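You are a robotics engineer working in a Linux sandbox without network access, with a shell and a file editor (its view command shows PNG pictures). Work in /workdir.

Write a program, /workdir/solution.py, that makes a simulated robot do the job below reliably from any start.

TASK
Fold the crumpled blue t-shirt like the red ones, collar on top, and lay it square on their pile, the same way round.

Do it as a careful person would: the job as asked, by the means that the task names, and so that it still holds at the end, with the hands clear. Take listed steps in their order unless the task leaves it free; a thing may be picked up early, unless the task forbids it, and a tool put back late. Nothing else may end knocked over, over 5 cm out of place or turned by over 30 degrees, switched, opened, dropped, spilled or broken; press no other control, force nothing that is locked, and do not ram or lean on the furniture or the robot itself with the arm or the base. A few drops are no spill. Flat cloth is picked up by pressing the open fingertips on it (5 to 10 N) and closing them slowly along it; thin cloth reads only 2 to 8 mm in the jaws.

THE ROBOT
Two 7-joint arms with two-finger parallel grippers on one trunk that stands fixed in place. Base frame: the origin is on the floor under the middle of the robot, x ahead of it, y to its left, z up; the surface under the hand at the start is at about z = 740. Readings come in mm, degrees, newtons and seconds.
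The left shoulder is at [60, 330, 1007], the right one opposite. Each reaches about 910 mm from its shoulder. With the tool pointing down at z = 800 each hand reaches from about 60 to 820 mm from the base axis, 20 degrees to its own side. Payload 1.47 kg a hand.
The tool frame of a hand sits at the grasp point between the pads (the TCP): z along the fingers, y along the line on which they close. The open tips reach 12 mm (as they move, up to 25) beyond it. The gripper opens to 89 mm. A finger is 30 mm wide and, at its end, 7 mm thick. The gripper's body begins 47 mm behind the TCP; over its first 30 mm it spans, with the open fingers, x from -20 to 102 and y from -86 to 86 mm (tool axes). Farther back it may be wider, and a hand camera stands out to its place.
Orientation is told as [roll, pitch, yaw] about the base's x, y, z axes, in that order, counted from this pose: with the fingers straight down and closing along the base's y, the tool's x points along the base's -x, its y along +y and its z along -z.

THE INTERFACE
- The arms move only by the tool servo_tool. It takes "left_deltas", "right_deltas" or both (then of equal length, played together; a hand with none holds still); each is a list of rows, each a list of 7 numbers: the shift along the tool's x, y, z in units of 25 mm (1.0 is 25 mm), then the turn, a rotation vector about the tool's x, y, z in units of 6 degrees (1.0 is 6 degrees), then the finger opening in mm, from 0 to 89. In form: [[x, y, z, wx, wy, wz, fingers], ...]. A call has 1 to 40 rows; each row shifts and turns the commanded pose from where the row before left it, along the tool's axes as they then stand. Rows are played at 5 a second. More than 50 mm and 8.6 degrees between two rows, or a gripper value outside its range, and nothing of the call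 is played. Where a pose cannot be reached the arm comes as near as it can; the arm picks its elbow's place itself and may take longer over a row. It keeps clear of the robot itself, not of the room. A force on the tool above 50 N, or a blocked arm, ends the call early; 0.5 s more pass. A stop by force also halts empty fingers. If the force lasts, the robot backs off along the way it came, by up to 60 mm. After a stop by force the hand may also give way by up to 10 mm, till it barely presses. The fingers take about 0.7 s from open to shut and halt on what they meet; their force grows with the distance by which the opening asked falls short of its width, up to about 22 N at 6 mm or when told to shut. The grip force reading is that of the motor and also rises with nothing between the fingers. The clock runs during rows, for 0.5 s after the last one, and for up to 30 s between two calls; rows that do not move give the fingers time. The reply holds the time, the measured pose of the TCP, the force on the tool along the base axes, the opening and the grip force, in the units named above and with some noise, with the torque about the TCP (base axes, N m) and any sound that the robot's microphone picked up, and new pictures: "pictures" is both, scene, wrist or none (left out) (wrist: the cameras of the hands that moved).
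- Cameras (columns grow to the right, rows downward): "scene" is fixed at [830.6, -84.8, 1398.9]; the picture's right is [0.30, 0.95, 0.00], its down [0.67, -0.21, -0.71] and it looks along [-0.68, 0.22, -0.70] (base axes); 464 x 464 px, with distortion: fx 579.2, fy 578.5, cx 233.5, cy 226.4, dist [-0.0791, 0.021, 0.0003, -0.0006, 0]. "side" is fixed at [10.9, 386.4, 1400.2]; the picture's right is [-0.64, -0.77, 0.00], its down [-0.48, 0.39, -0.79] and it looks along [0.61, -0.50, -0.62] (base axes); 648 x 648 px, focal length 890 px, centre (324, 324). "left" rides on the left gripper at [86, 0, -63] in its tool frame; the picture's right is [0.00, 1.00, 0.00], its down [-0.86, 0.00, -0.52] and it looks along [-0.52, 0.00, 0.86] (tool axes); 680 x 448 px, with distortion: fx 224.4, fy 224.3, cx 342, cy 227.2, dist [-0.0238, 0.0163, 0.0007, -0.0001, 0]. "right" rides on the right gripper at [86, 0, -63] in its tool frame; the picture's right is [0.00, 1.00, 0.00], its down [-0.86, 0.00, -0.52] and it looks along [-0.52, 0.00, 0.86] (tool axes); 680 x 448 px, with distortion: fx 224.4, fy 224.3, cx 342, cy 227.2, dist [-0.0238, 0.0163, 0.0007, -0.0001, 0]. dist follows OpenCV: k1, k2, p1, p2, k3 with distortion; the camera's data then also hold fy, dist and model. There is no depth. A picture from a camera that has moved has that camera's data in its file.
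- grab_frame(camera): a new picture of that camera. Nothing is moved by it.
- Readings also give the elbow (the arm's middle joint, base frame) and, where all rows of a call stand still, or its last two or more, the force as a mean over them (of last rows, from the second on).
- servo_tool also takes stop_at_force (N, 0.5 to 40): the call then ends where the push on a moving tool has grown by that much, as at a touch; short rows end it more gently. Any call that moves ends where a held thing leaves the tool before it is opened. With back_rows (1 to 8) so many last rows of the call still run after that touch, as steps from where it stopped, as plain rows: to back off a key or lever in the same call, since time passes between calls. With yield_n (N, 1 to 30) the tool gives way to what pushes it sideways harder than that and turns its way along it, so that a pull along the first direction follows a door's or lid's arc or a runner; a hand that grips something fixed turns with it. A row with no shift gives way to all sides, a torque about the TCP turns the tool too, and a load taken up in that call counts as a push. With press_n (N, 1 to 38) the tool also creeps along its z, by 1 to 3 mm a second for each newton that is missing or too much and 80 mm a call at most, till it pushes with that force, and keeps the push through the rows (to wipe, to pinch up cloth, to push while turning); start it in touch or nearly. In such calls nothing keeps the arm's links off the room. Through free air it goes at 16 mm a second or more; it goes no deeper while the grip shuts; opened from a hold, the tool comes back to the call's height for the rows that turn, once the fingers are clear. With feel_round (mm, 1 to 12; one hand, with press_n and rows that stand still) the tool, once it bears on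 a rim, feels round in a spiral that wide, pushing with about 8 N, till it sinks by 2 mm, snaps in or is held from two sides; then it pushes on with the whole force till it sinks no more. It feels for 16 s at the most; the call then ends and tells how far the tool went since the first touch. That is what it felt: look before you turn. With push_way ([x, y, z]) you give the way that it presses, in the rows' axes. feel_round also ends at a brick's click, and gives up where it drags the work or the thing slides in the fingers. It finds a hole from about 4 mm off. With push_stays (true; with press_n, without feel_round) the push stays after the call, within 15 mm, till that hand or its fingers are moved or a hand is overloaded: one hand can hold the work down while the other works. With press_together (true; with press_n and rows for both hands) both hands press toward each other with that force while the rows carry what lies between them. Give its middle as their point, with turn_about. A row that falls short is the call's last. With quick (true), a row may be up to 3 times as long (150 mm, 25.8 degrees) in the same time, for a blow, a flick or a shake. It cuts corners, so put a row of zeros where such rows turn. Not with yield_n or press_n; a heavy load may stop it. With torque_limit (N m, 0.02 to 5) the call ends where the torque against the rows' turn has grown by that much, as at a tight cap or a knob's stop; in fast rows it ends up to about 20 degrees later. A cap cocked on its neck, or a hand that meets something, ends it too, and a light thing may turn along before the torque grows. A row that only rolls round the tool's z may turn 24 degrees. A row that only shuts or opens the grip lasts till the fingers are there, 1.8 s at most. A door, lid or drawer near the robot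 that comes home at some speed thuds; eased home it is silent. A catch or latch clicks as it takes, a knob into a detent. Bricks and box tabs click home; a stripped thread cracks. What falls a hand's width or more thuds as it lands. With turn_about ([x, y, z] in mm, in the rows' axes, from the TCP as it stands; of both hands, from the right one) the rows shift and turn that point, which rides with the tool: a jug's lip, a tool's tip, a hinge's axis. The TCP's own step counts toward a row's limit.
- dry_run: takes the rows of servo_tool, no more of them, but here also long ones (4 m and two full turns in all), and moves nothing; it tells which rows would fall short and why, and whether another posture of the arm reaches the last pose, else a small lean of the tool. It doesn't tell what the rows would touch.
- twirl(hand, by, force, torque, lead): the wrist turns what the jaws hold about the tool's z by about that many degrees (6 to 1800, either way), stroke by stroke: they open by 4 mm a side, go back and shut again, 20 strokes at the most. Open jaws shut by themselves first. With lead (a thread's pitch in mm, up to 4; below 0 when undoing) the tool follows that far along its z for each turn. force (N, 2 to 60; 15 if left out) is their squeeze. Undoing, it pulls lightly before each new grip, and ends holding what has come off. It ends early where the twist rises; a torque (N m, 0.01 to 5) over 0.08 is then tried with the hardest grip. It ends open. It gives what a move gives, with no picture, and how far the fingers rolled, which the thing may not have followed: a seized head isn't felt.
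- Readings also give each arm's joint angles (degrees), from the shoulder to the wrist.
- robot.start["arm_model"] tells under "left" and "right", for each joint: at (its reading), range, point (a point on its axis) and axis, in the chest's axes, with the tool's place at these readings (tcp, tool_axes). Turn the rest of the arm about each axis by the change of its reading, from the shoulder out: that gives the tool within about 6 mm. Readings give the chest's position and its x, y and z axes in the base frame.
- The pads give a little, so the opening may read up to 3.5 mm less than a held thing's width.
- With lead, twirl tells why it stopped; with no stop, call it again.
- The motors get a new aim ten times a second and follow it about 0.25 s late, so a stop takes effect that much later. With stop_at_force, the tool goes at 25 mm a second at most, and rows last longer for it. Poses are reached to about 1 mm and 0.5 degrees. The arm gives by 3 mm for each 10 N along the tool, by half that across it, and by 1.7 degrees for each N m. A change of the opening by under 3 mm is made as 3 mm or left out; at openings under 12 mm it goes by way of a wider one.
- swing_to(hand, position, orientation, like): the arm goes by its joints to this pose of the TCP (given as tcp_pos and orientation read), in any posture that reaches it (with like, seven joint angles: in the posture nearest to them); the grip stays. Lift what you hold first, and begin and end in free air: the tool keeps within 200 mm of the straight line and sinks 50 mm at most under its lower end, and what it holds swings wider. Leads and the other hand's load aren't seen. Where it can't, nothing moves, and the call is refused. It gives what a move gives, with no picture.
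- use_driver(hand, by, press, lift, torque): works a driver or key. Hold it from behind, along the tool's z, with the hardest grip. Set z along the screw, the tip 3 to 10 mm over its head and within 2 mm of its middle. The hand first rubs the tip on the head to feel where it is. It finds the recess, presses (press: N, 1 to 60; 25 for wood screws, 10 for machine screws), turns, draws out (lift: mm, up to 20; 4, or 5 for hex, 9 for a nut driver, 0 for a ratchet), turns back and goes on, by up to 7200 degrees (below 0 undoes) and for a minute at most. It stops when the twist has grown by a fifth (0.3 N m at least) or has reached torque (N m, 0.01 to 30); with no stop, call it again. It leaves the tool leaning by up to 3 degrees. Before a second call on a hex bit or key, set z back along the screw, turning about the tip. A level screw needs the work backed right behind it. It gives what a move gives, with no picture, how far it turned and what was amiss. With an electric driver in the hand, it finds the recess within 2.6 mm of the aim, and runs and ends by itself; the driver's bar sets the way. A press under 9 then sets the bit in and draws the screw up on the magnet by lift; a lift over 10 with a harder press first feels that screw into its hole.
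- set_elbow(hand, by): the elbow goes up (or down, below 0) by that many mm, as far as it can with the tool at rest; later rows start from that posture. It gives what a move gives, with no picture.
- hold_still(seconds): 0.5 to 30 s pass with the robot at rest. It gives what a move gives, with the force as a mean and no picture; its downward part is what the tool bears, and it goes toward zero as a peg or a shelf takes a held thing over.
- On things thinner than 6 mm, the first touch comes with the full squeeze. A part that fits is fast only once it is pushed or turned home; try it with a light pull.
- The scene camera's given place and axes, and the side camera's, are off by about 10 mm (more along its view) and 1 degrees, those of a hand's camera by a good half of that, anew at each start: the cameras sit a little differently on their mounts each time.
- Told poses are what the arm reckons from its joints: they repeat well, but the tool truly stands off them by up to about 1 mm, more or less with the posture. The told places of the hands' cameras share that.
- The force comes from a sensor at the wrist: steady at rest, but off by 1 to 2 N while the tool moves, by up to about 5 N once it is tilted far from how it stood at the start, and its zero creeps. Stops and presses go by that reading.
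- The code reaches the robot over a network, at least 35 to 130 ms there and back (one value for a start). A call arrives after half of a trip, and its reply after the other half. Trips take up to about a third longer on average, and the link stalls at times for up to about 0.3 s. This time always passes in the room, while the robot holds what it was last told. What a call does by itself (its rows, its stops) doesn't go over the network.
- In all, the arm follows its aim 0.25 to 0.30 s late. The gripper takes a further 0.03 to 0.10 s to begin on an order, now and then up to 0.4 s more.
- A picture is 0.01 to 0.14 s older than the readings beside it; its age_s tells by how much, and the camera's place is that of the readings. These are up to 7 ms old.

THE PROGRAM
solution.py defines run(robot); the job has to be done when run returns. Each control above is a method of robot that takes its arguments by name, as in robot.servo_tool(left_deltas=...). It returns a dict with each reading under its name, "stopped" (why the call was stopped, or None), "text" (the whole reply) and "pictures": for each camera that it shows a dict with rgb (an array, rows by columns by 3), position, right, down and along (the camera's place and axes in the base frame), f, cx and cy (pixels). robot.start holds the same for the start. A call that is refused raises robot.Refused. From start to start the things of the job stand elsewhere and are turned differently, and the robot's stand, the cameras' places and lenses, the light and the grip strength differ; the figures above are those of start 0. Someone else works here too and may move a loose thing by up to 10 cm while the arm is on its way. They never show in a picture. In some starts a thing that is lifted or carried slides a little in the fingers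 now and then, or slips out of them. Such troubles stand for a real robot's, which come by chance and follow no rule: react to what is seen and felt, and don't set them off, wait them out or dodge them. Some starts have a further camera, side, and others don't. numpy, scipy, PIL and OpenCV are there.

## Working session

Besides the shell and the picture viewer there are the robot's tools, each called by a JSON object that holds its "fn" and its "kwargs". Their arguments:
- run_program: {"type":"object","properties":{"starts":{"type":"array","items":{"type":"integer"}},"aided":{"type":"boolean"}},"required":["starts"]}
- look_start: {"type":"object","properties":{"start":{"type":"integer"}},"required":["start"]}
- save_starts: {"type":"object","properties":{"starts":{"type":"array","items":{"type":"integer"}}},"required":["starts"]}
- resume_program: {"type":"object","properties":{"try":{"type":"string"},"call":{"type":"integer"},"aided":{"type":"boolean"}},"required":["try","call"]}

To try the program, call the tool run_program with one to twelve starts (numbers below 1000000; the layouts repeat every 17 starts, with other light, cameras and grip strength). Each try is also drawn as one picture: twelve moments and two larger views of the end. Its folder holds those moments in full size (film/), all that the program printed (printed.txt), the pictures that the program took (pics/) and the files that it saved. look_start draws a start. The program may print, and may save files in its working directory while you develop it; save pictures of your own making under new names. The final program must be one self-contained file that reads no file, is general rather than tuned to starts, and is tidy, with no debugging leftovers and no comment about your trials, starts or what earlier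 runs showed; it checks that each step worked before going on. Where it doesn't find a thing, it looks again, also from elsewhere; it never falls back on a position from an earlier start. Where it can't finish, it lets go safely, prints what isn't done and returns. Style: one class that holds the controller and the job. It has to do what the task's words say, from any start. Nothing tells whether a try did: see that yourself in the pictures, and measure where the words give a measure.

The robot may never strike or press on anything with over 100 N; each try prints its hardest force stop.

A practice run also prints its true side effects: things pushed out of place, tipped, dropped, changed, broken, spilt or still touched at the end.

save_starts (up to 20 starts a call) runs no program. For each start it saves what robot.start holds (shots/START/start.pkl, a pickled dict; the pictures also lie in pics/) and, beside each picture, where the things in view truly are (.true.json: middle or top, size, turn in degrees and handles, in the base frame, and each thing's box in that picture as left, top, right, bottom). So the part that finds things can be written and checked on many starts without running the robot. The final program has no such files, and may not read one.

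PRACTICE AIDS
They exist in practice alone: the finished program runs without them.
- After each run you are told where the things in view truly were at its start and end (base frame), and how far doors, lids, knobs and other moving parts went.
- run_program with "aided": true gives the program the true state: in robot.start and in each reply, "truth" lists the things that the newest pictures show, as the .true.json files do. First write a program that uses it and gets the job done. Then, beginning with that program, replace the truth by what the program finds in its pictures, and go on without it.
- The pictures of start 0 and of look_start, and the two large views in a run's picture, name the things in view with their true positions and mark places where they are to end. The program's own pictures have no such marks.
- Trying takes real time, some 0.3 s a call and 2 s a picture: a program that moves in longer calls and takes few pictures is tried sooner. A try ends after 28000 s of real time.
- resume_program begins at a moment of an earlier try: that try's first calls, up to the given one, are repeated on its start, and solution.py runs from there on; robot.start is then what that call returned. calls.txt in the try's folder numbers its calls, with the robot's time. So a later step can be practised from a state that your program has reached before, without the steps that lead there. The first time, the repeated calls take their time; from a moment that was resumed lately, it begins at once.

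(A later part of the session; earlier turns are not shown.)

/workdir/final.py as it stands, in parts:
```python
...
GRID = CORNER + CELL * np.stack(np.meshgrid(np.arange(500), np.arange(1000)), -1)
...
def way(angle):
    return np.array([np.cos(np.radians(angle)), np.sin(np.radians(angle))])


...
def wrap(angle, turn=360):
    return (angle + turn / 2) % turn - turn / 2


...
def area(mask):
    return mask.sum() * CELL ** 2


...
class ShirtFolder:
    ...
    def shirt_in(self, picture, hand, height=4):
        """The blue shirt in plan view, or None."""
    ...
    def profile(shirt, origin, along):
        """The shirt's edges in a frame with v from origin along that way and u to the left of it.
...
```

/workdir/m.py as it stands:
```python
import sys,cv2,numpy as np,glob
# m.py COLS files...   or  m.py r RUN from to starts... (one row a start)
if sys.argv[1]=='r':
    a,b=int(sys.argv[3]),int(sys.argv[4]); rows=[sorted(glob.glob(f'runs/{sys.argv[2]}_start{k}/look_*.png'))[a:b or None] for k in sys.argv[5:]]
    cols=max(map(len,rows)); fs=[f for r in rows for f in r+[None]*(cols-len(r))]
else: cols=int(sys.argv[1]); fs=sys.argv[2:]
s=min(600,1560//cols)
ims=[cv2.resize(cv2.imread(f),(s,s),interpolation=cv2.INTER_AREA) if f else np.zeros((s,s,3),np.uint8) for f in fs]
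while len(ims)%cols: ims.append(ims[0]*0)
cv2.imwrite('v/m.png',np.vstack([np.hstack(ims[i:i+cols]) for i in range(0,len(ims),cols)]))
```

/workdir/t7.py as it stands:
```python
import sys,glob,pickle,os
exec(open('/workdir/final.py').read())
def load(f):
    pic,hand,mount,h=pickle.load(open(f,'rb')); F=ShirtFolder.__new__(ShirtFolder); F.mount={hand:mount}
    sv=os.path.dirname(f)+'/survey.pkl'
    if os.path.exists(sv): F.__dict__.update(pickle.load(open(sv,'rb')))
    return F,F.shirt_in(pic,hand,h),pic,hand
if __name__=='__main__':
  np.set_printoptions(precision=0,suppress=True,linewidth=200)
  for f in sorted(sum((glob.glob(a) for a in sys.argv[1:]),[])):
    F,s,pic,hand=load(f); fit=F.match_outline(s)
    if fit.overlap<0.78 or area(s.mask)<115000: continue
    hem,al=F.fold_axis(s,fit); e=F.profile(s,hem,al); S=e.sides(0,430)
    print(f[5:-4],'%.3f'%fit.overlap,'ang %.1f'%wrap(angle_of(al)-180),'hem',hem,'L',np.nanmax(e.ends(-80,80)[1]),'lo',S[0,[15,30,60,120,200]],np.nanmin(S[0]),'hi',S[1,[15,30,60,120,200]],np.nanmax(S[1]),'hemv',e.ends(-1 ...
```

```bash
cd /workdir && cat mont.py; ls runs/014_start55/*.jpg | tr '\n' ' ' | sed 's#runs/014_start55/##g'; sed -n '/lies_ready True/,$p' runs/014_start55/log.txt | grep -v "^  =" | cut -c1-150
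```

```text
import sys,cv2,numpy as np,glob,os
def mont(fs,out,cols=3,h=336):
    ims=[]
    for f in fs:
        im=cv2.imread(f) if isinstance(f,str) else f
        w=int(h*680/448); s=min(h/im.shape[0],w/im.shape[1])
        im=cv2.resize(im,(int(im.shape[1]*s),int(im.shape[0]*s)),interpolation=cv2.INTER_AREA)
        c=np.zeros((h,w,3),np.uint8); c[:im.shape[0],:im.shape[1]]=im
        if isinstance(f,str): cv2.putText(c,os.path.basename(f)[:-4],(4,16),0,0.55,(0,255,255),1)
        ims.append(c)
    while len(ims)%cols: ims.append(ims[0]*0)
    cv2.imwrite(out,np.vstack([np.hstack(ims[i:i+cols]) for i in range(0,len(ims),cols)]))
if __name__=='__main__':
    cols=int(sys.argv[1]); mont([a for a in sys.argv[2:] if a.endswith('png')],'v/m.png',cols,{1:700,2:448,3:336,4:250,5:200}[cols])
c005_le.jpg c005_ri.jpg c008_le.jpg c008_ri.jpg c009_le.jpg c009_ri.jpg c010_le.jpg c010_ri.jpg c010_sc.jpg c011_le.jpg c011_ri.jpg c015_le.jpg c015_ri.jpg c018_le.jpg c018_ri.jpg c019_le.jpg c019_ri.jpg c020_le.jpg c020_ri.jpg c020_sc.jpg c021_le.jpg c021_ri.jpg c025_le.jpg c025_ri.jpg c029_le.jpg c029_ri.jpg c030_le.jpg c030_ri.jpg c034_le.jpg c034_ri.jpg c037_le.jpg c037_ri.jpg c038_le.jpg c038_ri.jpg c042_le.jpg c042_ri.jpg c044_le.jpg c044_ri.jpg c045_le.jpg c045_ri.jpg c046_le.jpg c046_ri.jpg c050_le.jpg c050_ri.jpg c055_le.jpg c055_ri.jpg c056_le.jpg c056_ri.jpg c057_le.jpg c057_ri.jpg c058_le.jpg c058_ri.jpg >> pinch [r:(edge=429,-214 out=-0.00437,-1) l:(edge=688,-168 out=-0.00437,-1)] 
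25 t=73.6 re=900 n8 l 675,-166,841 o-4,24,149 F0,0,0 w48.0| r 436,-214,844 o-4,16,179 F0,-0,-0 w48.0| 
26 t=75.5 re=912 n6 l 677,-167,769 o-4,24,149 F-0,1,3 w48.0| r 436,-214,768 o-4,16,179 F-2,-0,6 w48.5| 
27 t=76.4 re=921 n1 l 677,-167,769 o-4,24,149 F0,1,3 w48.0| r 436,-215,768 o-4,16,179 F-3,-0,6 w48.5| 
28 t=77.3 re=929 n1 l 677,-168,769 o-4,24,149 F-1,1,5 w48.5| r 436,-215,768 o-4,16,179 F-2,-0,6 w48.5| 
29 t=84.4 re=1026 n6 l 690,-147,771 o-4,24,149 F-0,0,6 w2.9| r 437,-190,770 o-4,16,179 F1,0,2 w2.9| 
30 t=87.9 re=1076 n9 l 679,-68,782 o-0,24,150 F0,0,-0 w2.9| r 417,-24,778 o-29,31,172 F0,-0,0 w2.9| 
31 t=89.8 re=1099 n6 l 680,-13,851 o-0,24,150 F0,0,-0 w29.5| r 417,30,848 o-29,31,172 F0,0,-0 w29.5| 
32 t=93.1 re=1107 n6 l 402,371,1024 o0,0,180 F0,-0,-0 w88.3| r 444,-6,1188 o0,14,180 F0,0,-0 w88.8| 
   TRUTH [[726, 143, 746], [708, -70, 762], [414, -14, 769], [430, 188, 741], [296, -3, 742]] 0.71 776.0
>> pinch [l:(edge=446,197 out=0.00437,1) r:(edge=690,147 out=0.00437,1)] 
34 t=96.8 re=1117 n6 l 453,196,844 o4,16,-180 F0,0,0 w48.5| r 681,145,845 o4,20,-150 F0,0,-0 w48.5| 
35 t=98.7 re=1144 n6 l 454,196,768 o4,16,-180 F-0,0,5 w48.7| r 682,147,769 o4,20,-150 F0,-0,3 w48.5| 
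36 t=99.6 re=1163 n1 l 454,196,768 o4,16,-180 F0,0,5 w48.7| r 682,147,769 o4,20,-150 F-1,-1,4 w48.5| 
37 t=101.9 re=1225 n6 l 454,171,771 o4,16,-180 F0,-1,5 w2.9| r 693,126,770 o4,20,-150 F-0,-0,5 w2.4| 
38 t=105.7 re=1297 n9 l 433,18,779 o29,31,-172 F1,0,1 w2.4| r 683,60,779 o0,20,-150 F-0,0,0 w2.4| 
39 t=107.7 re=1334 n6 l 432,-38,849 o29,31,-172 F-0,0,0 w29.5| r 681,6,849 o0,20,-150 F-0,-0,0 w30.5| 
40 t=110.4 re=1345 n5 l 401,370,1025 o0,0,180 F-0,0,-0 w88.3| r 442,-8,1188 o-0,14,180 F0,-0,-0 w88.8| 
   TRUTH [[705, 45, 773], [707, -103, 762], [415, -49, 770], [434, 14, 768], [299, -22, 742]] 0.51 780.0
>> pinch [l:(edge=308,45.5 out=-0.998,0.0646) r:(edge=291,-89.7 out=-0.998,0.0646)] s:True
42 t=113.1 re=1354 n7 l 315,44,839 o4,-4,-94 F0,-0,0 w48.5| r 298,-89,841 o-4,-4,86 F0,0,-0 w48.0| 
43 t=115.0 re=1367 n6 l 320,42,766 o4,-4,-94 F0,1,3 w48.5| r 299,-87,766 o-4,-4,87 F-0,-0,4 w48.0| 
44 t=122.5 re=1500 n9 l 345,40,768 o4,-4,-94 F-0,1,8 w3.1| r 324,-88,769 o-4,-4,86 F-1,0,7 w6.5| 
45 t=126.1 re=1557 n14 l 494,37,905 o1,-8,-94 F-0,-1,0 w2.9| r 488,-107,914 o1,-8,86 F-0,2,-0 w3.6| 
46 t=128.5 re=1593 n8 l 651,27,782 o1,-8,-94 F-0,-1,0 w2.9| r 654,-117,782 o1,-8,86 F-0,1,1 w3.6| 
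47 t=130.6 re=1614 n6 l 710,24,852 o2,-9,-94 F0,0,0 w30.0| r 713,-121,853 o0,-8,86 F-0,0,0 w29.5| 
>> lay_on_pile [469,-33.1 0.998,-0.0646] 
48 t=133.4 re=1618 n6 l 400,370,1025 o-0,0,-180 F0,0,0 w88.8| r 524,-42,1187 o-0,14,180 F-0,0,0 w88.3| 
   TRUTH [[651, 24, 742], [639, -118, 750], [554, -109, 749], [522, 43, 749], [688, -46, 743]] 0.29 788.0
>> pinch [l:(edge=621,53.4 out=0.072,0.997) r:(edge=606,-154 out=-0.072,-0.997)] w:64 s:True
50 t=136.5 re=1626 n6 l 621,48,847 o10,-0,176 F0,0,-0 w64.1| r 606,-151,846 o-10,-0,176 F-0,0,0 w63.6| 
51 t=139.2 re=1655 n6 l 620,46,768 o10,0,176 F-0,-0,1 w64.1| r 605,-148,768 o-10,0,176 F-0,-0,1 w63.6| 
52 t=140.1 re=1671 n1 l 620,46,766 o10,0,176 F0,-0,2 w64.1| r 604,-148,767 o-10,0,176 F0,-0,1 w63.6| 
53 t=141.0 re=1685 n1 l 620,46,766 o10,0,176 F-1,0,4 w64.3| r 604,-148,766 o-10,0,176 F-0,-0,2 w63.6| 
54 t=141.9 re=1700 n1 l 620,46,766 o10,0,176 F-1,0,4 w64.3| r 605,-148,766 o-10,0,176 F-1,-0,4 w63.6| 
55 t=144.6 re=1752 n9 l 620,18,771 o10,0,176 F0,2,7 w7.7| r 610,-117,773 o-10,1,176 F-0,-0,10 w7.7| 
56 t=147.5 re=1834 n11 l 500,35,1030 o30,8,178 F-0,-0,-0 w6.7| r 491,-121,1031 o-30,7,174 F-0,0,0 w7.2| 
57 t=151.0 re=1917 n10 l 247,-320,1035 o31,13,-176 F0,0,0 w6.7| r 247,-475,1033 o-31,13,176 F-0,0,-0 w7.2| 
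58 t=155.1 re=2046 n11 l 456,-320,821 o30,8,-178 F-0,0,0 w6.7| r 456,-477,821 o-30,8,178 F-0,0,0 w7.2| 
59 t=156.9 re=2078 n5 l 455,-265,881 o30,8,-178 F0,-0,1 w24.0| r 457,-532,880 o-30,8,178 F-0,1,0 w24.0| 
60 t=160.0 re=2086 n8 l 401,369,1023 o0,0,-180 F0,0,0 w88.8| r 369,-395,1188 o-0,14,180 F0,0,0 w88.8| 
   TRUTH [[494, -316, 789], [496, -457, 792], [407, -465, 791], [371, -310, 780], [530, -372, 784]] 0.3 821.0
```

```bash
cd /workdir && cat > w.py <<'E'
# w.py COLS files... : crops of wrist pictures round the fingertips
import sys,cv2,numpy as np,os
cols=int(sys.argv[1]); W=1560//cols; ims=[]
for f in sys.argv[2:]:
    im=cv2.imread(f)[170:370,210:470]; im=np.clip(255*(im/255.)**0.7*1.1,0,255).astype(np.uint8); im=cv2.resize(im,(W,W*200//260),interpolation=cv2.INTER_CUBIC)
    cv2.putText(im,f.split('start')[-1][:-4],(4,16),0,0.55,(0,255,255),1); ims.append(im)
while len(ims)%cols: ims.append(ims[0]*0)
cv2.imwrite('v/m.png',np.vstack([np.hstack(ims[i:i+cols]) for i in range(0,len(ims),cols)]))
E
d=runs/014_start55; python3 w.py 4 $d/c029_le.jpg $d/c030_le.jpg $d/c029_ri.jpg $d/c030_ri.jpg $d/c037_ri.jpg $d/c038_ri.jpg $d/c037_le.jpg $d/c038_le.jpg $d/c044_le.jpg $d/c046_le.jpg $d/c044_ri.jpg $d/c046_ri.jpg $d/c055_le.jpg $d/c058_le.jpg $d/c055_ri.jpg $d/c058_ri.jpg
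```

```text
(no output)
```

View /workdir/v/m.png

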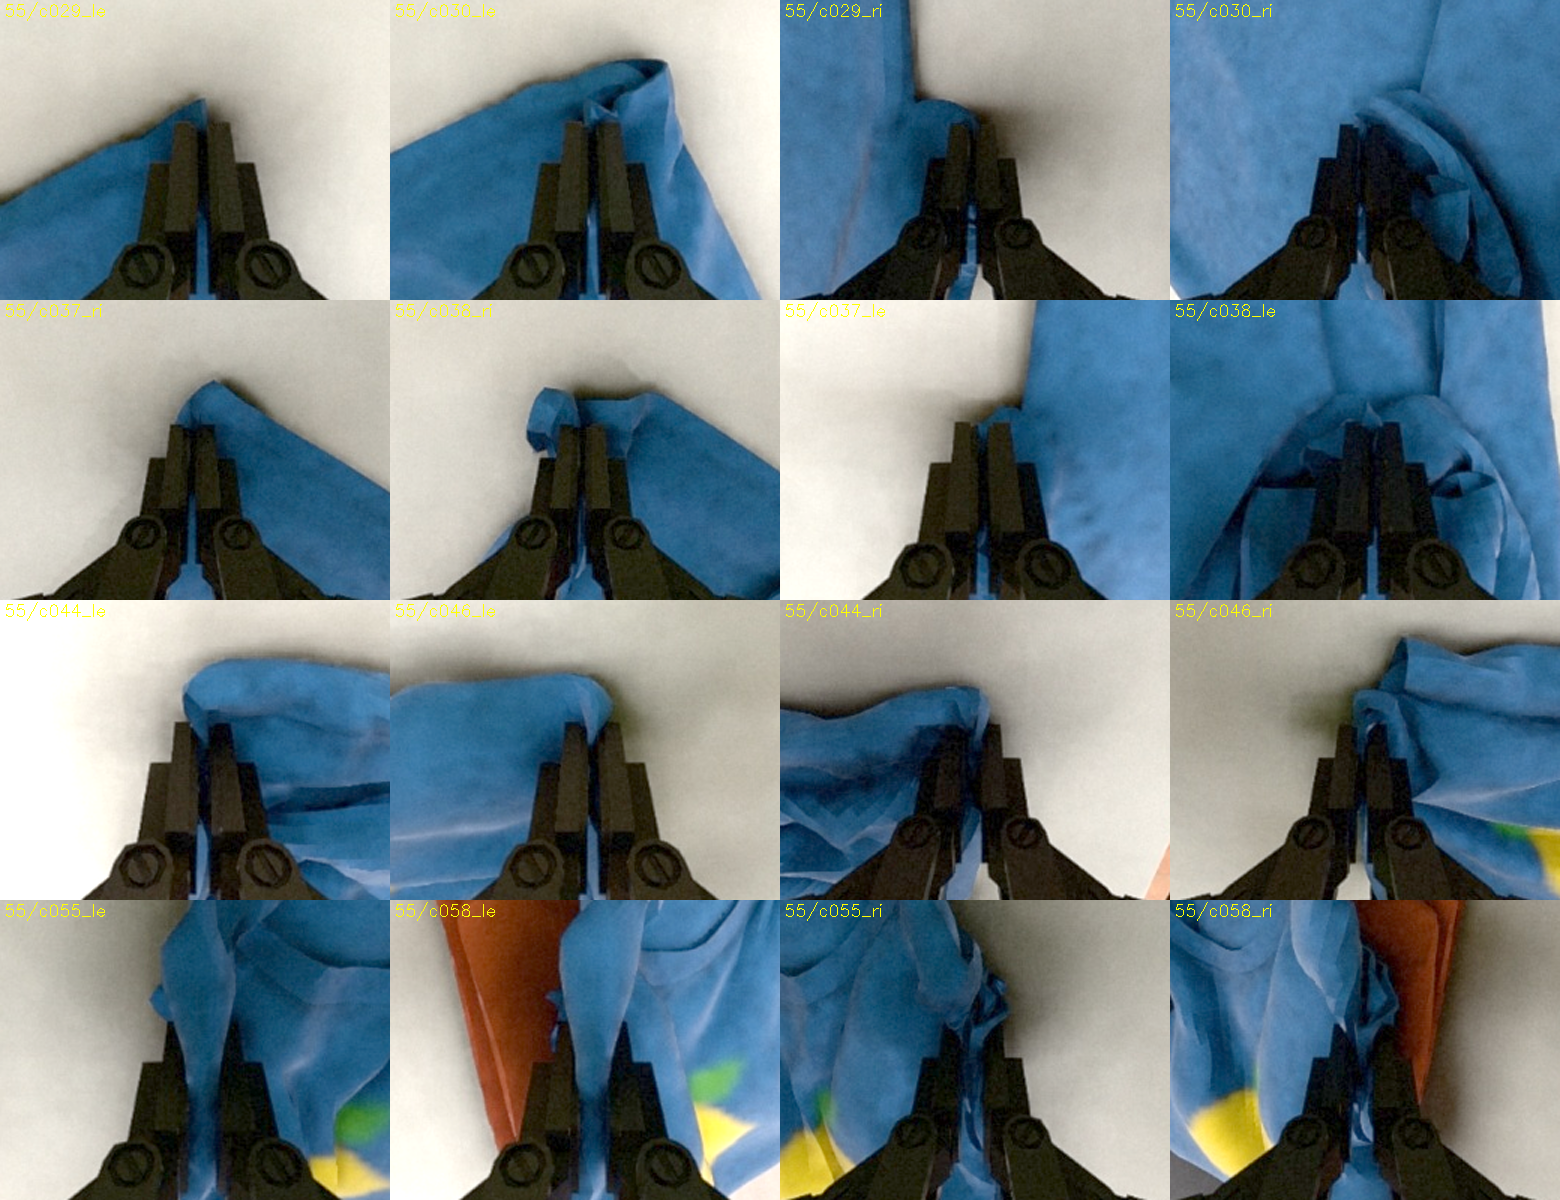

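```bash
cd /workdir && python3 - <<'E'
import cv2,glob,numpy as np
ims=[]
for k in (136,36,55,46,132,28,109,127):
  for j in (9,11):
    f=sorted(glob.glob(f'runs/014_start{k}/film/*.png'))[j]; im=cv2.imread(f)
    b=(im[...,0].astype(int)-im[...,2]>40); ys,xs=np.nonzero(b); cy,cx=int(np.median(ys)),int(np.median(xs)); r=im.shape[0]//7
    c=cv2.getRectSubPix(im,(2*r,2*r),(cx,cy)); c=cv2.resize(c,(390,390),interpolation=cv2.INTER_CUBIC); cv2.putText(c,'%d %s %s'%(k,f[-10:-4],im.shape[0]),(4,16),0,.55,(0,255,255),1)
    if j==11: ims.append(c)
cv2.imwrite('v/m.png',np.vstack([np.hstack(ims[i:i+4]) for i in range(0,len(ims),4)]))
E
```

```text
numpy/_core/fromnumeric.py:3860: RuntimeWarning: Mean of empty slice.
  return _methods._mean(a, axis=axis, dtype=dtype,
numpy/_core/_methods.py:144: RuntimeWarning: invalid value encountered in scalar divide
  ret = ret.dtype.type(ret / rcount)
Traceback (most recent call last):
  File "<stdin>", line 6, in <module>
ValueError: cannot convert float NaN to integer
```

View /workdir/v/m.png

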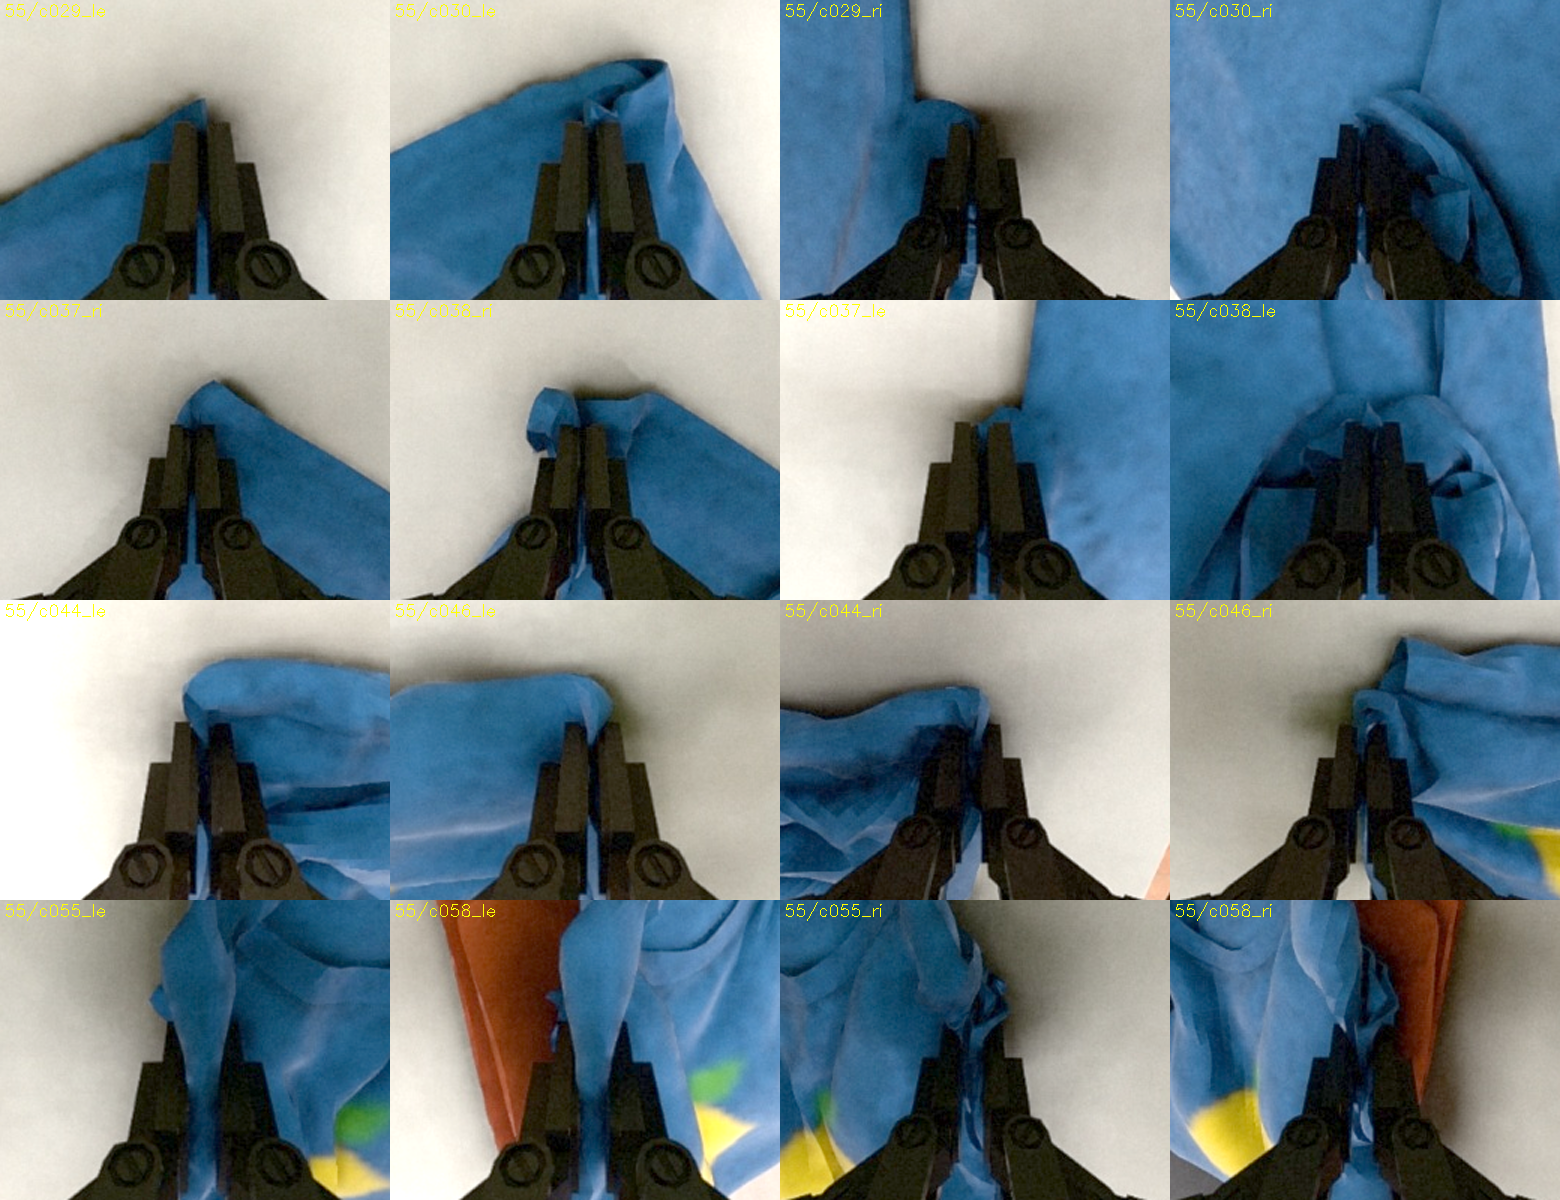

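```bash
cd /workdir && cat > e.py <<'E'
# e.py RUN starts... : the end of each try, seen by the scene camera
import cv2,glob,sys,numpy as np
ims=[]
for k in sys.argv[2:]:
    f=sorted(glob.glob(f'runs/{sys.argv[1]}_start{k}/film/*.png'))[-1]; im=cv2.imread(f)
    b=(im[...,0].astype(int)-im[...,2]>25); ys,xs=np.nonzero(b)
    if len(ys)<20: continue
    r=im.shape[0]//7; c=cv2.getRectSubPix(im,(2*r,2*r),(float(np.median(xs)),float(np.median(ys)))); c=cv2.resize(c,(300,300),interpolation=cv2.INTER_CUBIC); cv2.putText(c,k,(4,16),0,.55,(0,255,255),1); ims.append(c)
while len(ims)%4: ims.append(ims[0]*0)
cv2.imwrite('v/m.png',np.vstack([np.hstack(ims[i:i+4]) for i in range(0,len(ims),4)]))
E
python3 e.py 014 136 36 55 46 132 28 109 127
```

```text
(no output)
```

View /workdir/v/m.png

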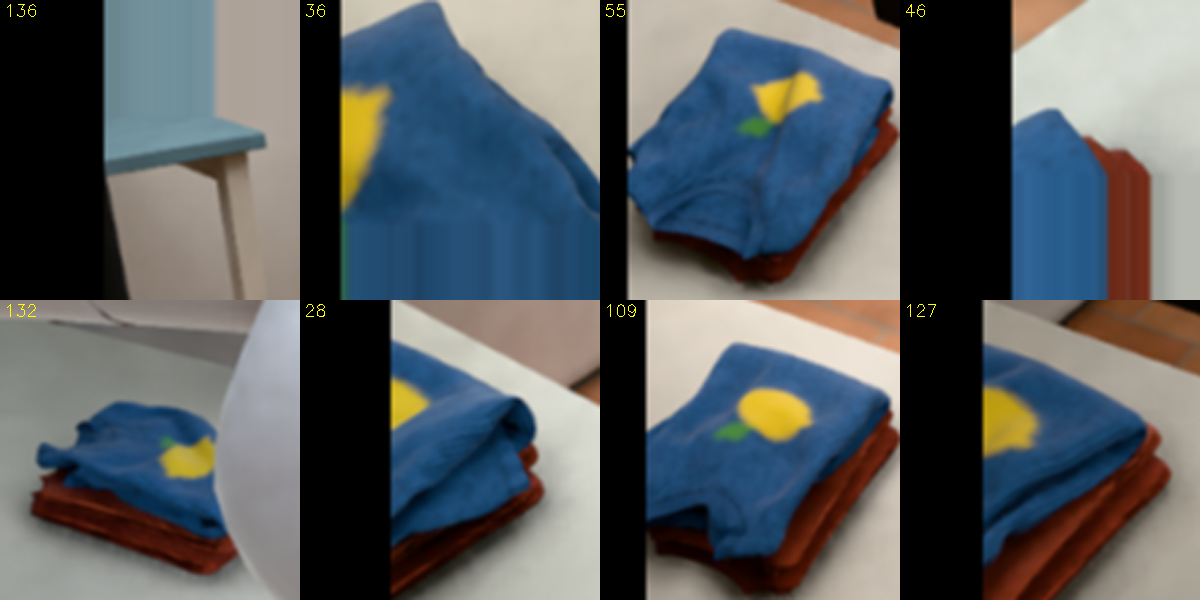

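```bash
cd /workdir && cat > t9.py <<'E'
# t9.py RUN [starts] : package before the carry and on the pile
import sys,glob,re
from t7 import *
PILES=[(425,-295),(525,-344),(375,-345),(525,-700),(425,-395),(425,-245),(425,-345),(475,-394),(475,-245),(525,-145),(425,-295),(575,-394),(475,-394),(425,-245),(525,-444),(375,-295),(375,-395)]
np.set_printoptions(precision=0,suppress=True,linewidth=200)
for d in sorted(glob.glob(f'runs/{sys.argv[1]}_start*'),key=lambda d:int(d.split('start')[1])):
    k=int(d.split('start')[1])
    if len(sys.argv)>2 and str(k) not in sys.argv[2:]: continue
    fs=sorted(glob.glob(d+'/look_*.pkl')); F,s,pic,hand=load(fs[-1]); P=np.array(PILES[k%17],float)
    if np.linalg.norm(s.centre-P)>120: continue
    al=way(1); s=F.shirt_in(pic,hand,58); e=F.profile(s,P-114.5*al,al); S=e.sides(-40,260); E=e.ends(-130,130)
    c,sz,a=cv2.minAreaRect(GRID[s.mask].astype(np.float32))
    s0=load(fs[-2])[0].shirt_in(*load(fs[-2])[2:],20); c0,sz0,_=cv2.minAreaRect(GRID[s0.mask].astype(np.float32))
    print(k,'table',np.sort(sz0),'pile',np.sort(sz),'a%.0f fill %.2f'%(wrap(a-1,90),area(s.mask)/np.prod(sz)),'mid',c-P,'| out R',-S[0,[60,120,180,230]]-94.5,'L',S[1,[60,120,180,230]]-94.5,'near',-E[0,[70,130,190]],'far',E[1,[60,85,130,175,200]]-229,'| seen',F.pile.centre-P,'%.1f'%F.pile.angle)
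E
python3 t9.py 014; grep -A3 "^57 " runs/014_start55/log.txt | cut -c1-200; grep -h "pile_in" runs/014_start{136,36,46,28,132}/log.txt
```

```text
28 table [220. 224.] pile [221. 226.] a3 fill 0.88 mid [  1. -13.] | out R [22. 28. 24. 16.] L [-18.  -2.  -2. -12.] near [-8. -1. -6.] far [ -4.  -2. -11. -21. -33.] | seen [ 0. -0.] 1.2
36 table [203. 221.] pile [208. 232.] a2 fill 0.90 mid [4. 8.] | out R [ 2.  2. -0. -4.] L [ 8.  8. 18. 16.] near [-8. -3. -8.] far [-10.  -6.  -1. -10. -10.] | seen [1. 4.] 0.0
46 table [174. 222.] pile [176. 232.] a2 fill 0.91 mid [ 3. -6.] | out R [ 0. -0. -4. -2.] L [-16. -16. -14. -24.] near [-10.  -3.  -2.] far [ -8.   4.  -9. -10. -24.] | seen [3. 4.] 0.0
55 table [209. 218.] pile [207. 230.] a2 fill 0.88 mid [1. 3.] | out R [ 10.   6.   2. -16.] L [-8.  4. 12.  6.] near [-7. -1. -6.] far [-10.  -4.  -9. -14. -12.] | seen [0. 2.] -0.0
91 table [209. 232.] pile [213. 234.] a0 fill 0.88 mid [-11. -10.] | out R [ 2. 22. 16.  0.] L [ -6.   2.   2. -10.] near [12. 13. 10.] far [-22.  -8. -19. -14. -18.] | seen [0. 1.] 0.0
109 table [170. 214.] pile [182. 220.] a-1 fill 0.88 mid [-1. -7.] | out R [ -4.  -4.   2. -16.] L [-16. -12. -14. -16.] near [-8. -3. -6.] far [-14.  -8. -37. -12. -22.] | seen [-6.  2.] 0.0
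127 table [168. 217.] pile [168. 219.] a-8 fill 0.87 mid [13. -0.] | out R [-24. -22.  -8.  -6.] L [-76. -14. -26. -20.] near [-14. -17. -26.] far [-12.  -8.  -5.   8. -34.] | seen [3. 2.] 0.0
132 table [170. 219.] pile [172. 224.] a-3 fill 0.90 mid [1. 2.] | out R [-14. -18.  -8.  -8.] L [ -2.  -8. -14. -24.] near [-8. -3. -9.] far [-14.  -6. -18.  -2. -36.] | seen [1. 4.] -0.0
136 table [172. 217.] pile [174. 218.] a-1 fill 0.92 mid [ 4. -6.] | out R [-6. -4. -0. -2.] L [-24. -18. -16. -14.] near [-10.  -9. -18.] far [-20. -10. -13.  -4. -16.] | seen [-2.  2.] 0.0
57 t=151.0 re=1917 n10 l 247,-320,1035 o31,13,-176 F0,0,0 w6.7| r 247,-475,1033 o-31,13,176 F-0,0,-0 w7.2| 
  = print_in (centre=370,-395 angle=-86.5 area=3.38e+03)
  = pile_in (centre=413,-395 angle=2.25 length=188 width=183)
  = print_in (centre=363,-397 angle=-85.6 area=3.26e+03)
  = pile_in (centre=423,-293 angle=9.77e-15 length=214 width=178)
  = pile_in None
  = pile_in (centre=417,-292 angle=3.11e-15 length=206 width=180)
  = pile_in (centre=376,-341 angle=7.99e-15 length=216 width=178)
  = pile_in (centre=370,-347 angle=1.55 length=215 width=182)
  = pile_in None
  = pile_in (centre=478,-390 angle=3.33e-15 length=216 width=176)
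  = pile_in (centre=465,-395 angle=2.05 length=202 width=180)
  = pile_in None
  = pile_in (centre=575,-394 angle=1.19 length=212 width=177)
  = pile_in (centre=559,-387 angle=2.05 length=190 width=182)
  = pile_in (centre=570,-392 angle=-1.07e-14 length=208 width=180)
  = pile_in (centre=426,-241 angle=-4.44e-16 length=216 width=178)
  = pile_in (centre=416,-247 angle=1.85 length=203 width=184)
  = pile_in None
```

```bash
cd /workdir && python3 m.py 4 runs/014_start{46,18,109,127}/look_014.png runs/014_start{36,55,136,28}/look_014.png; for k in 46 18 109 127 36 55 136 28; do grep -A3 ">> pinch" runs/014_start$k/log.txt | sed -n '6p' | cut -c1-150; done
```

```text
>> pinch [l:(edge=668,132 out=0.707,-0.707) r:(edge=455,77.4 out=-0.707,-0.707)] 
>> pinch [l:(edge=703,127 out=0.707,-0.707) r:(edge=492,84.1 out=-0.707,-0.707)] 
>> pinch [l:(edge=632,112 out=0.707,-0.707) r:(edge=431,81.2 out=-0.707,-0.707)] 
>> pinch [l:(edge=674,122 out=0.707,-0.707) r:(edge=457,75.3 out=-0.707,-0.707)] 
>> pinch [l:(edge=657,121 out=0.707,-0.707) r:(edge=425,80.9 out=-0.707,-0.707)] 
>> pinch [l:(edge=635,111 out=0.707,-0.707) r:(edge=421,82.9 out=-0.707,-0.707)] 
>> pinch [l:(edge=663,129 out=0.707,-0.707) r:(edge=428,96.3 out=-0.707,-0.707)] 
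>> pinch [l:(edge=764,130 out=0.707,-0.707) r:(edge=554,90.1 out=-0.707,-0.707)] 
```

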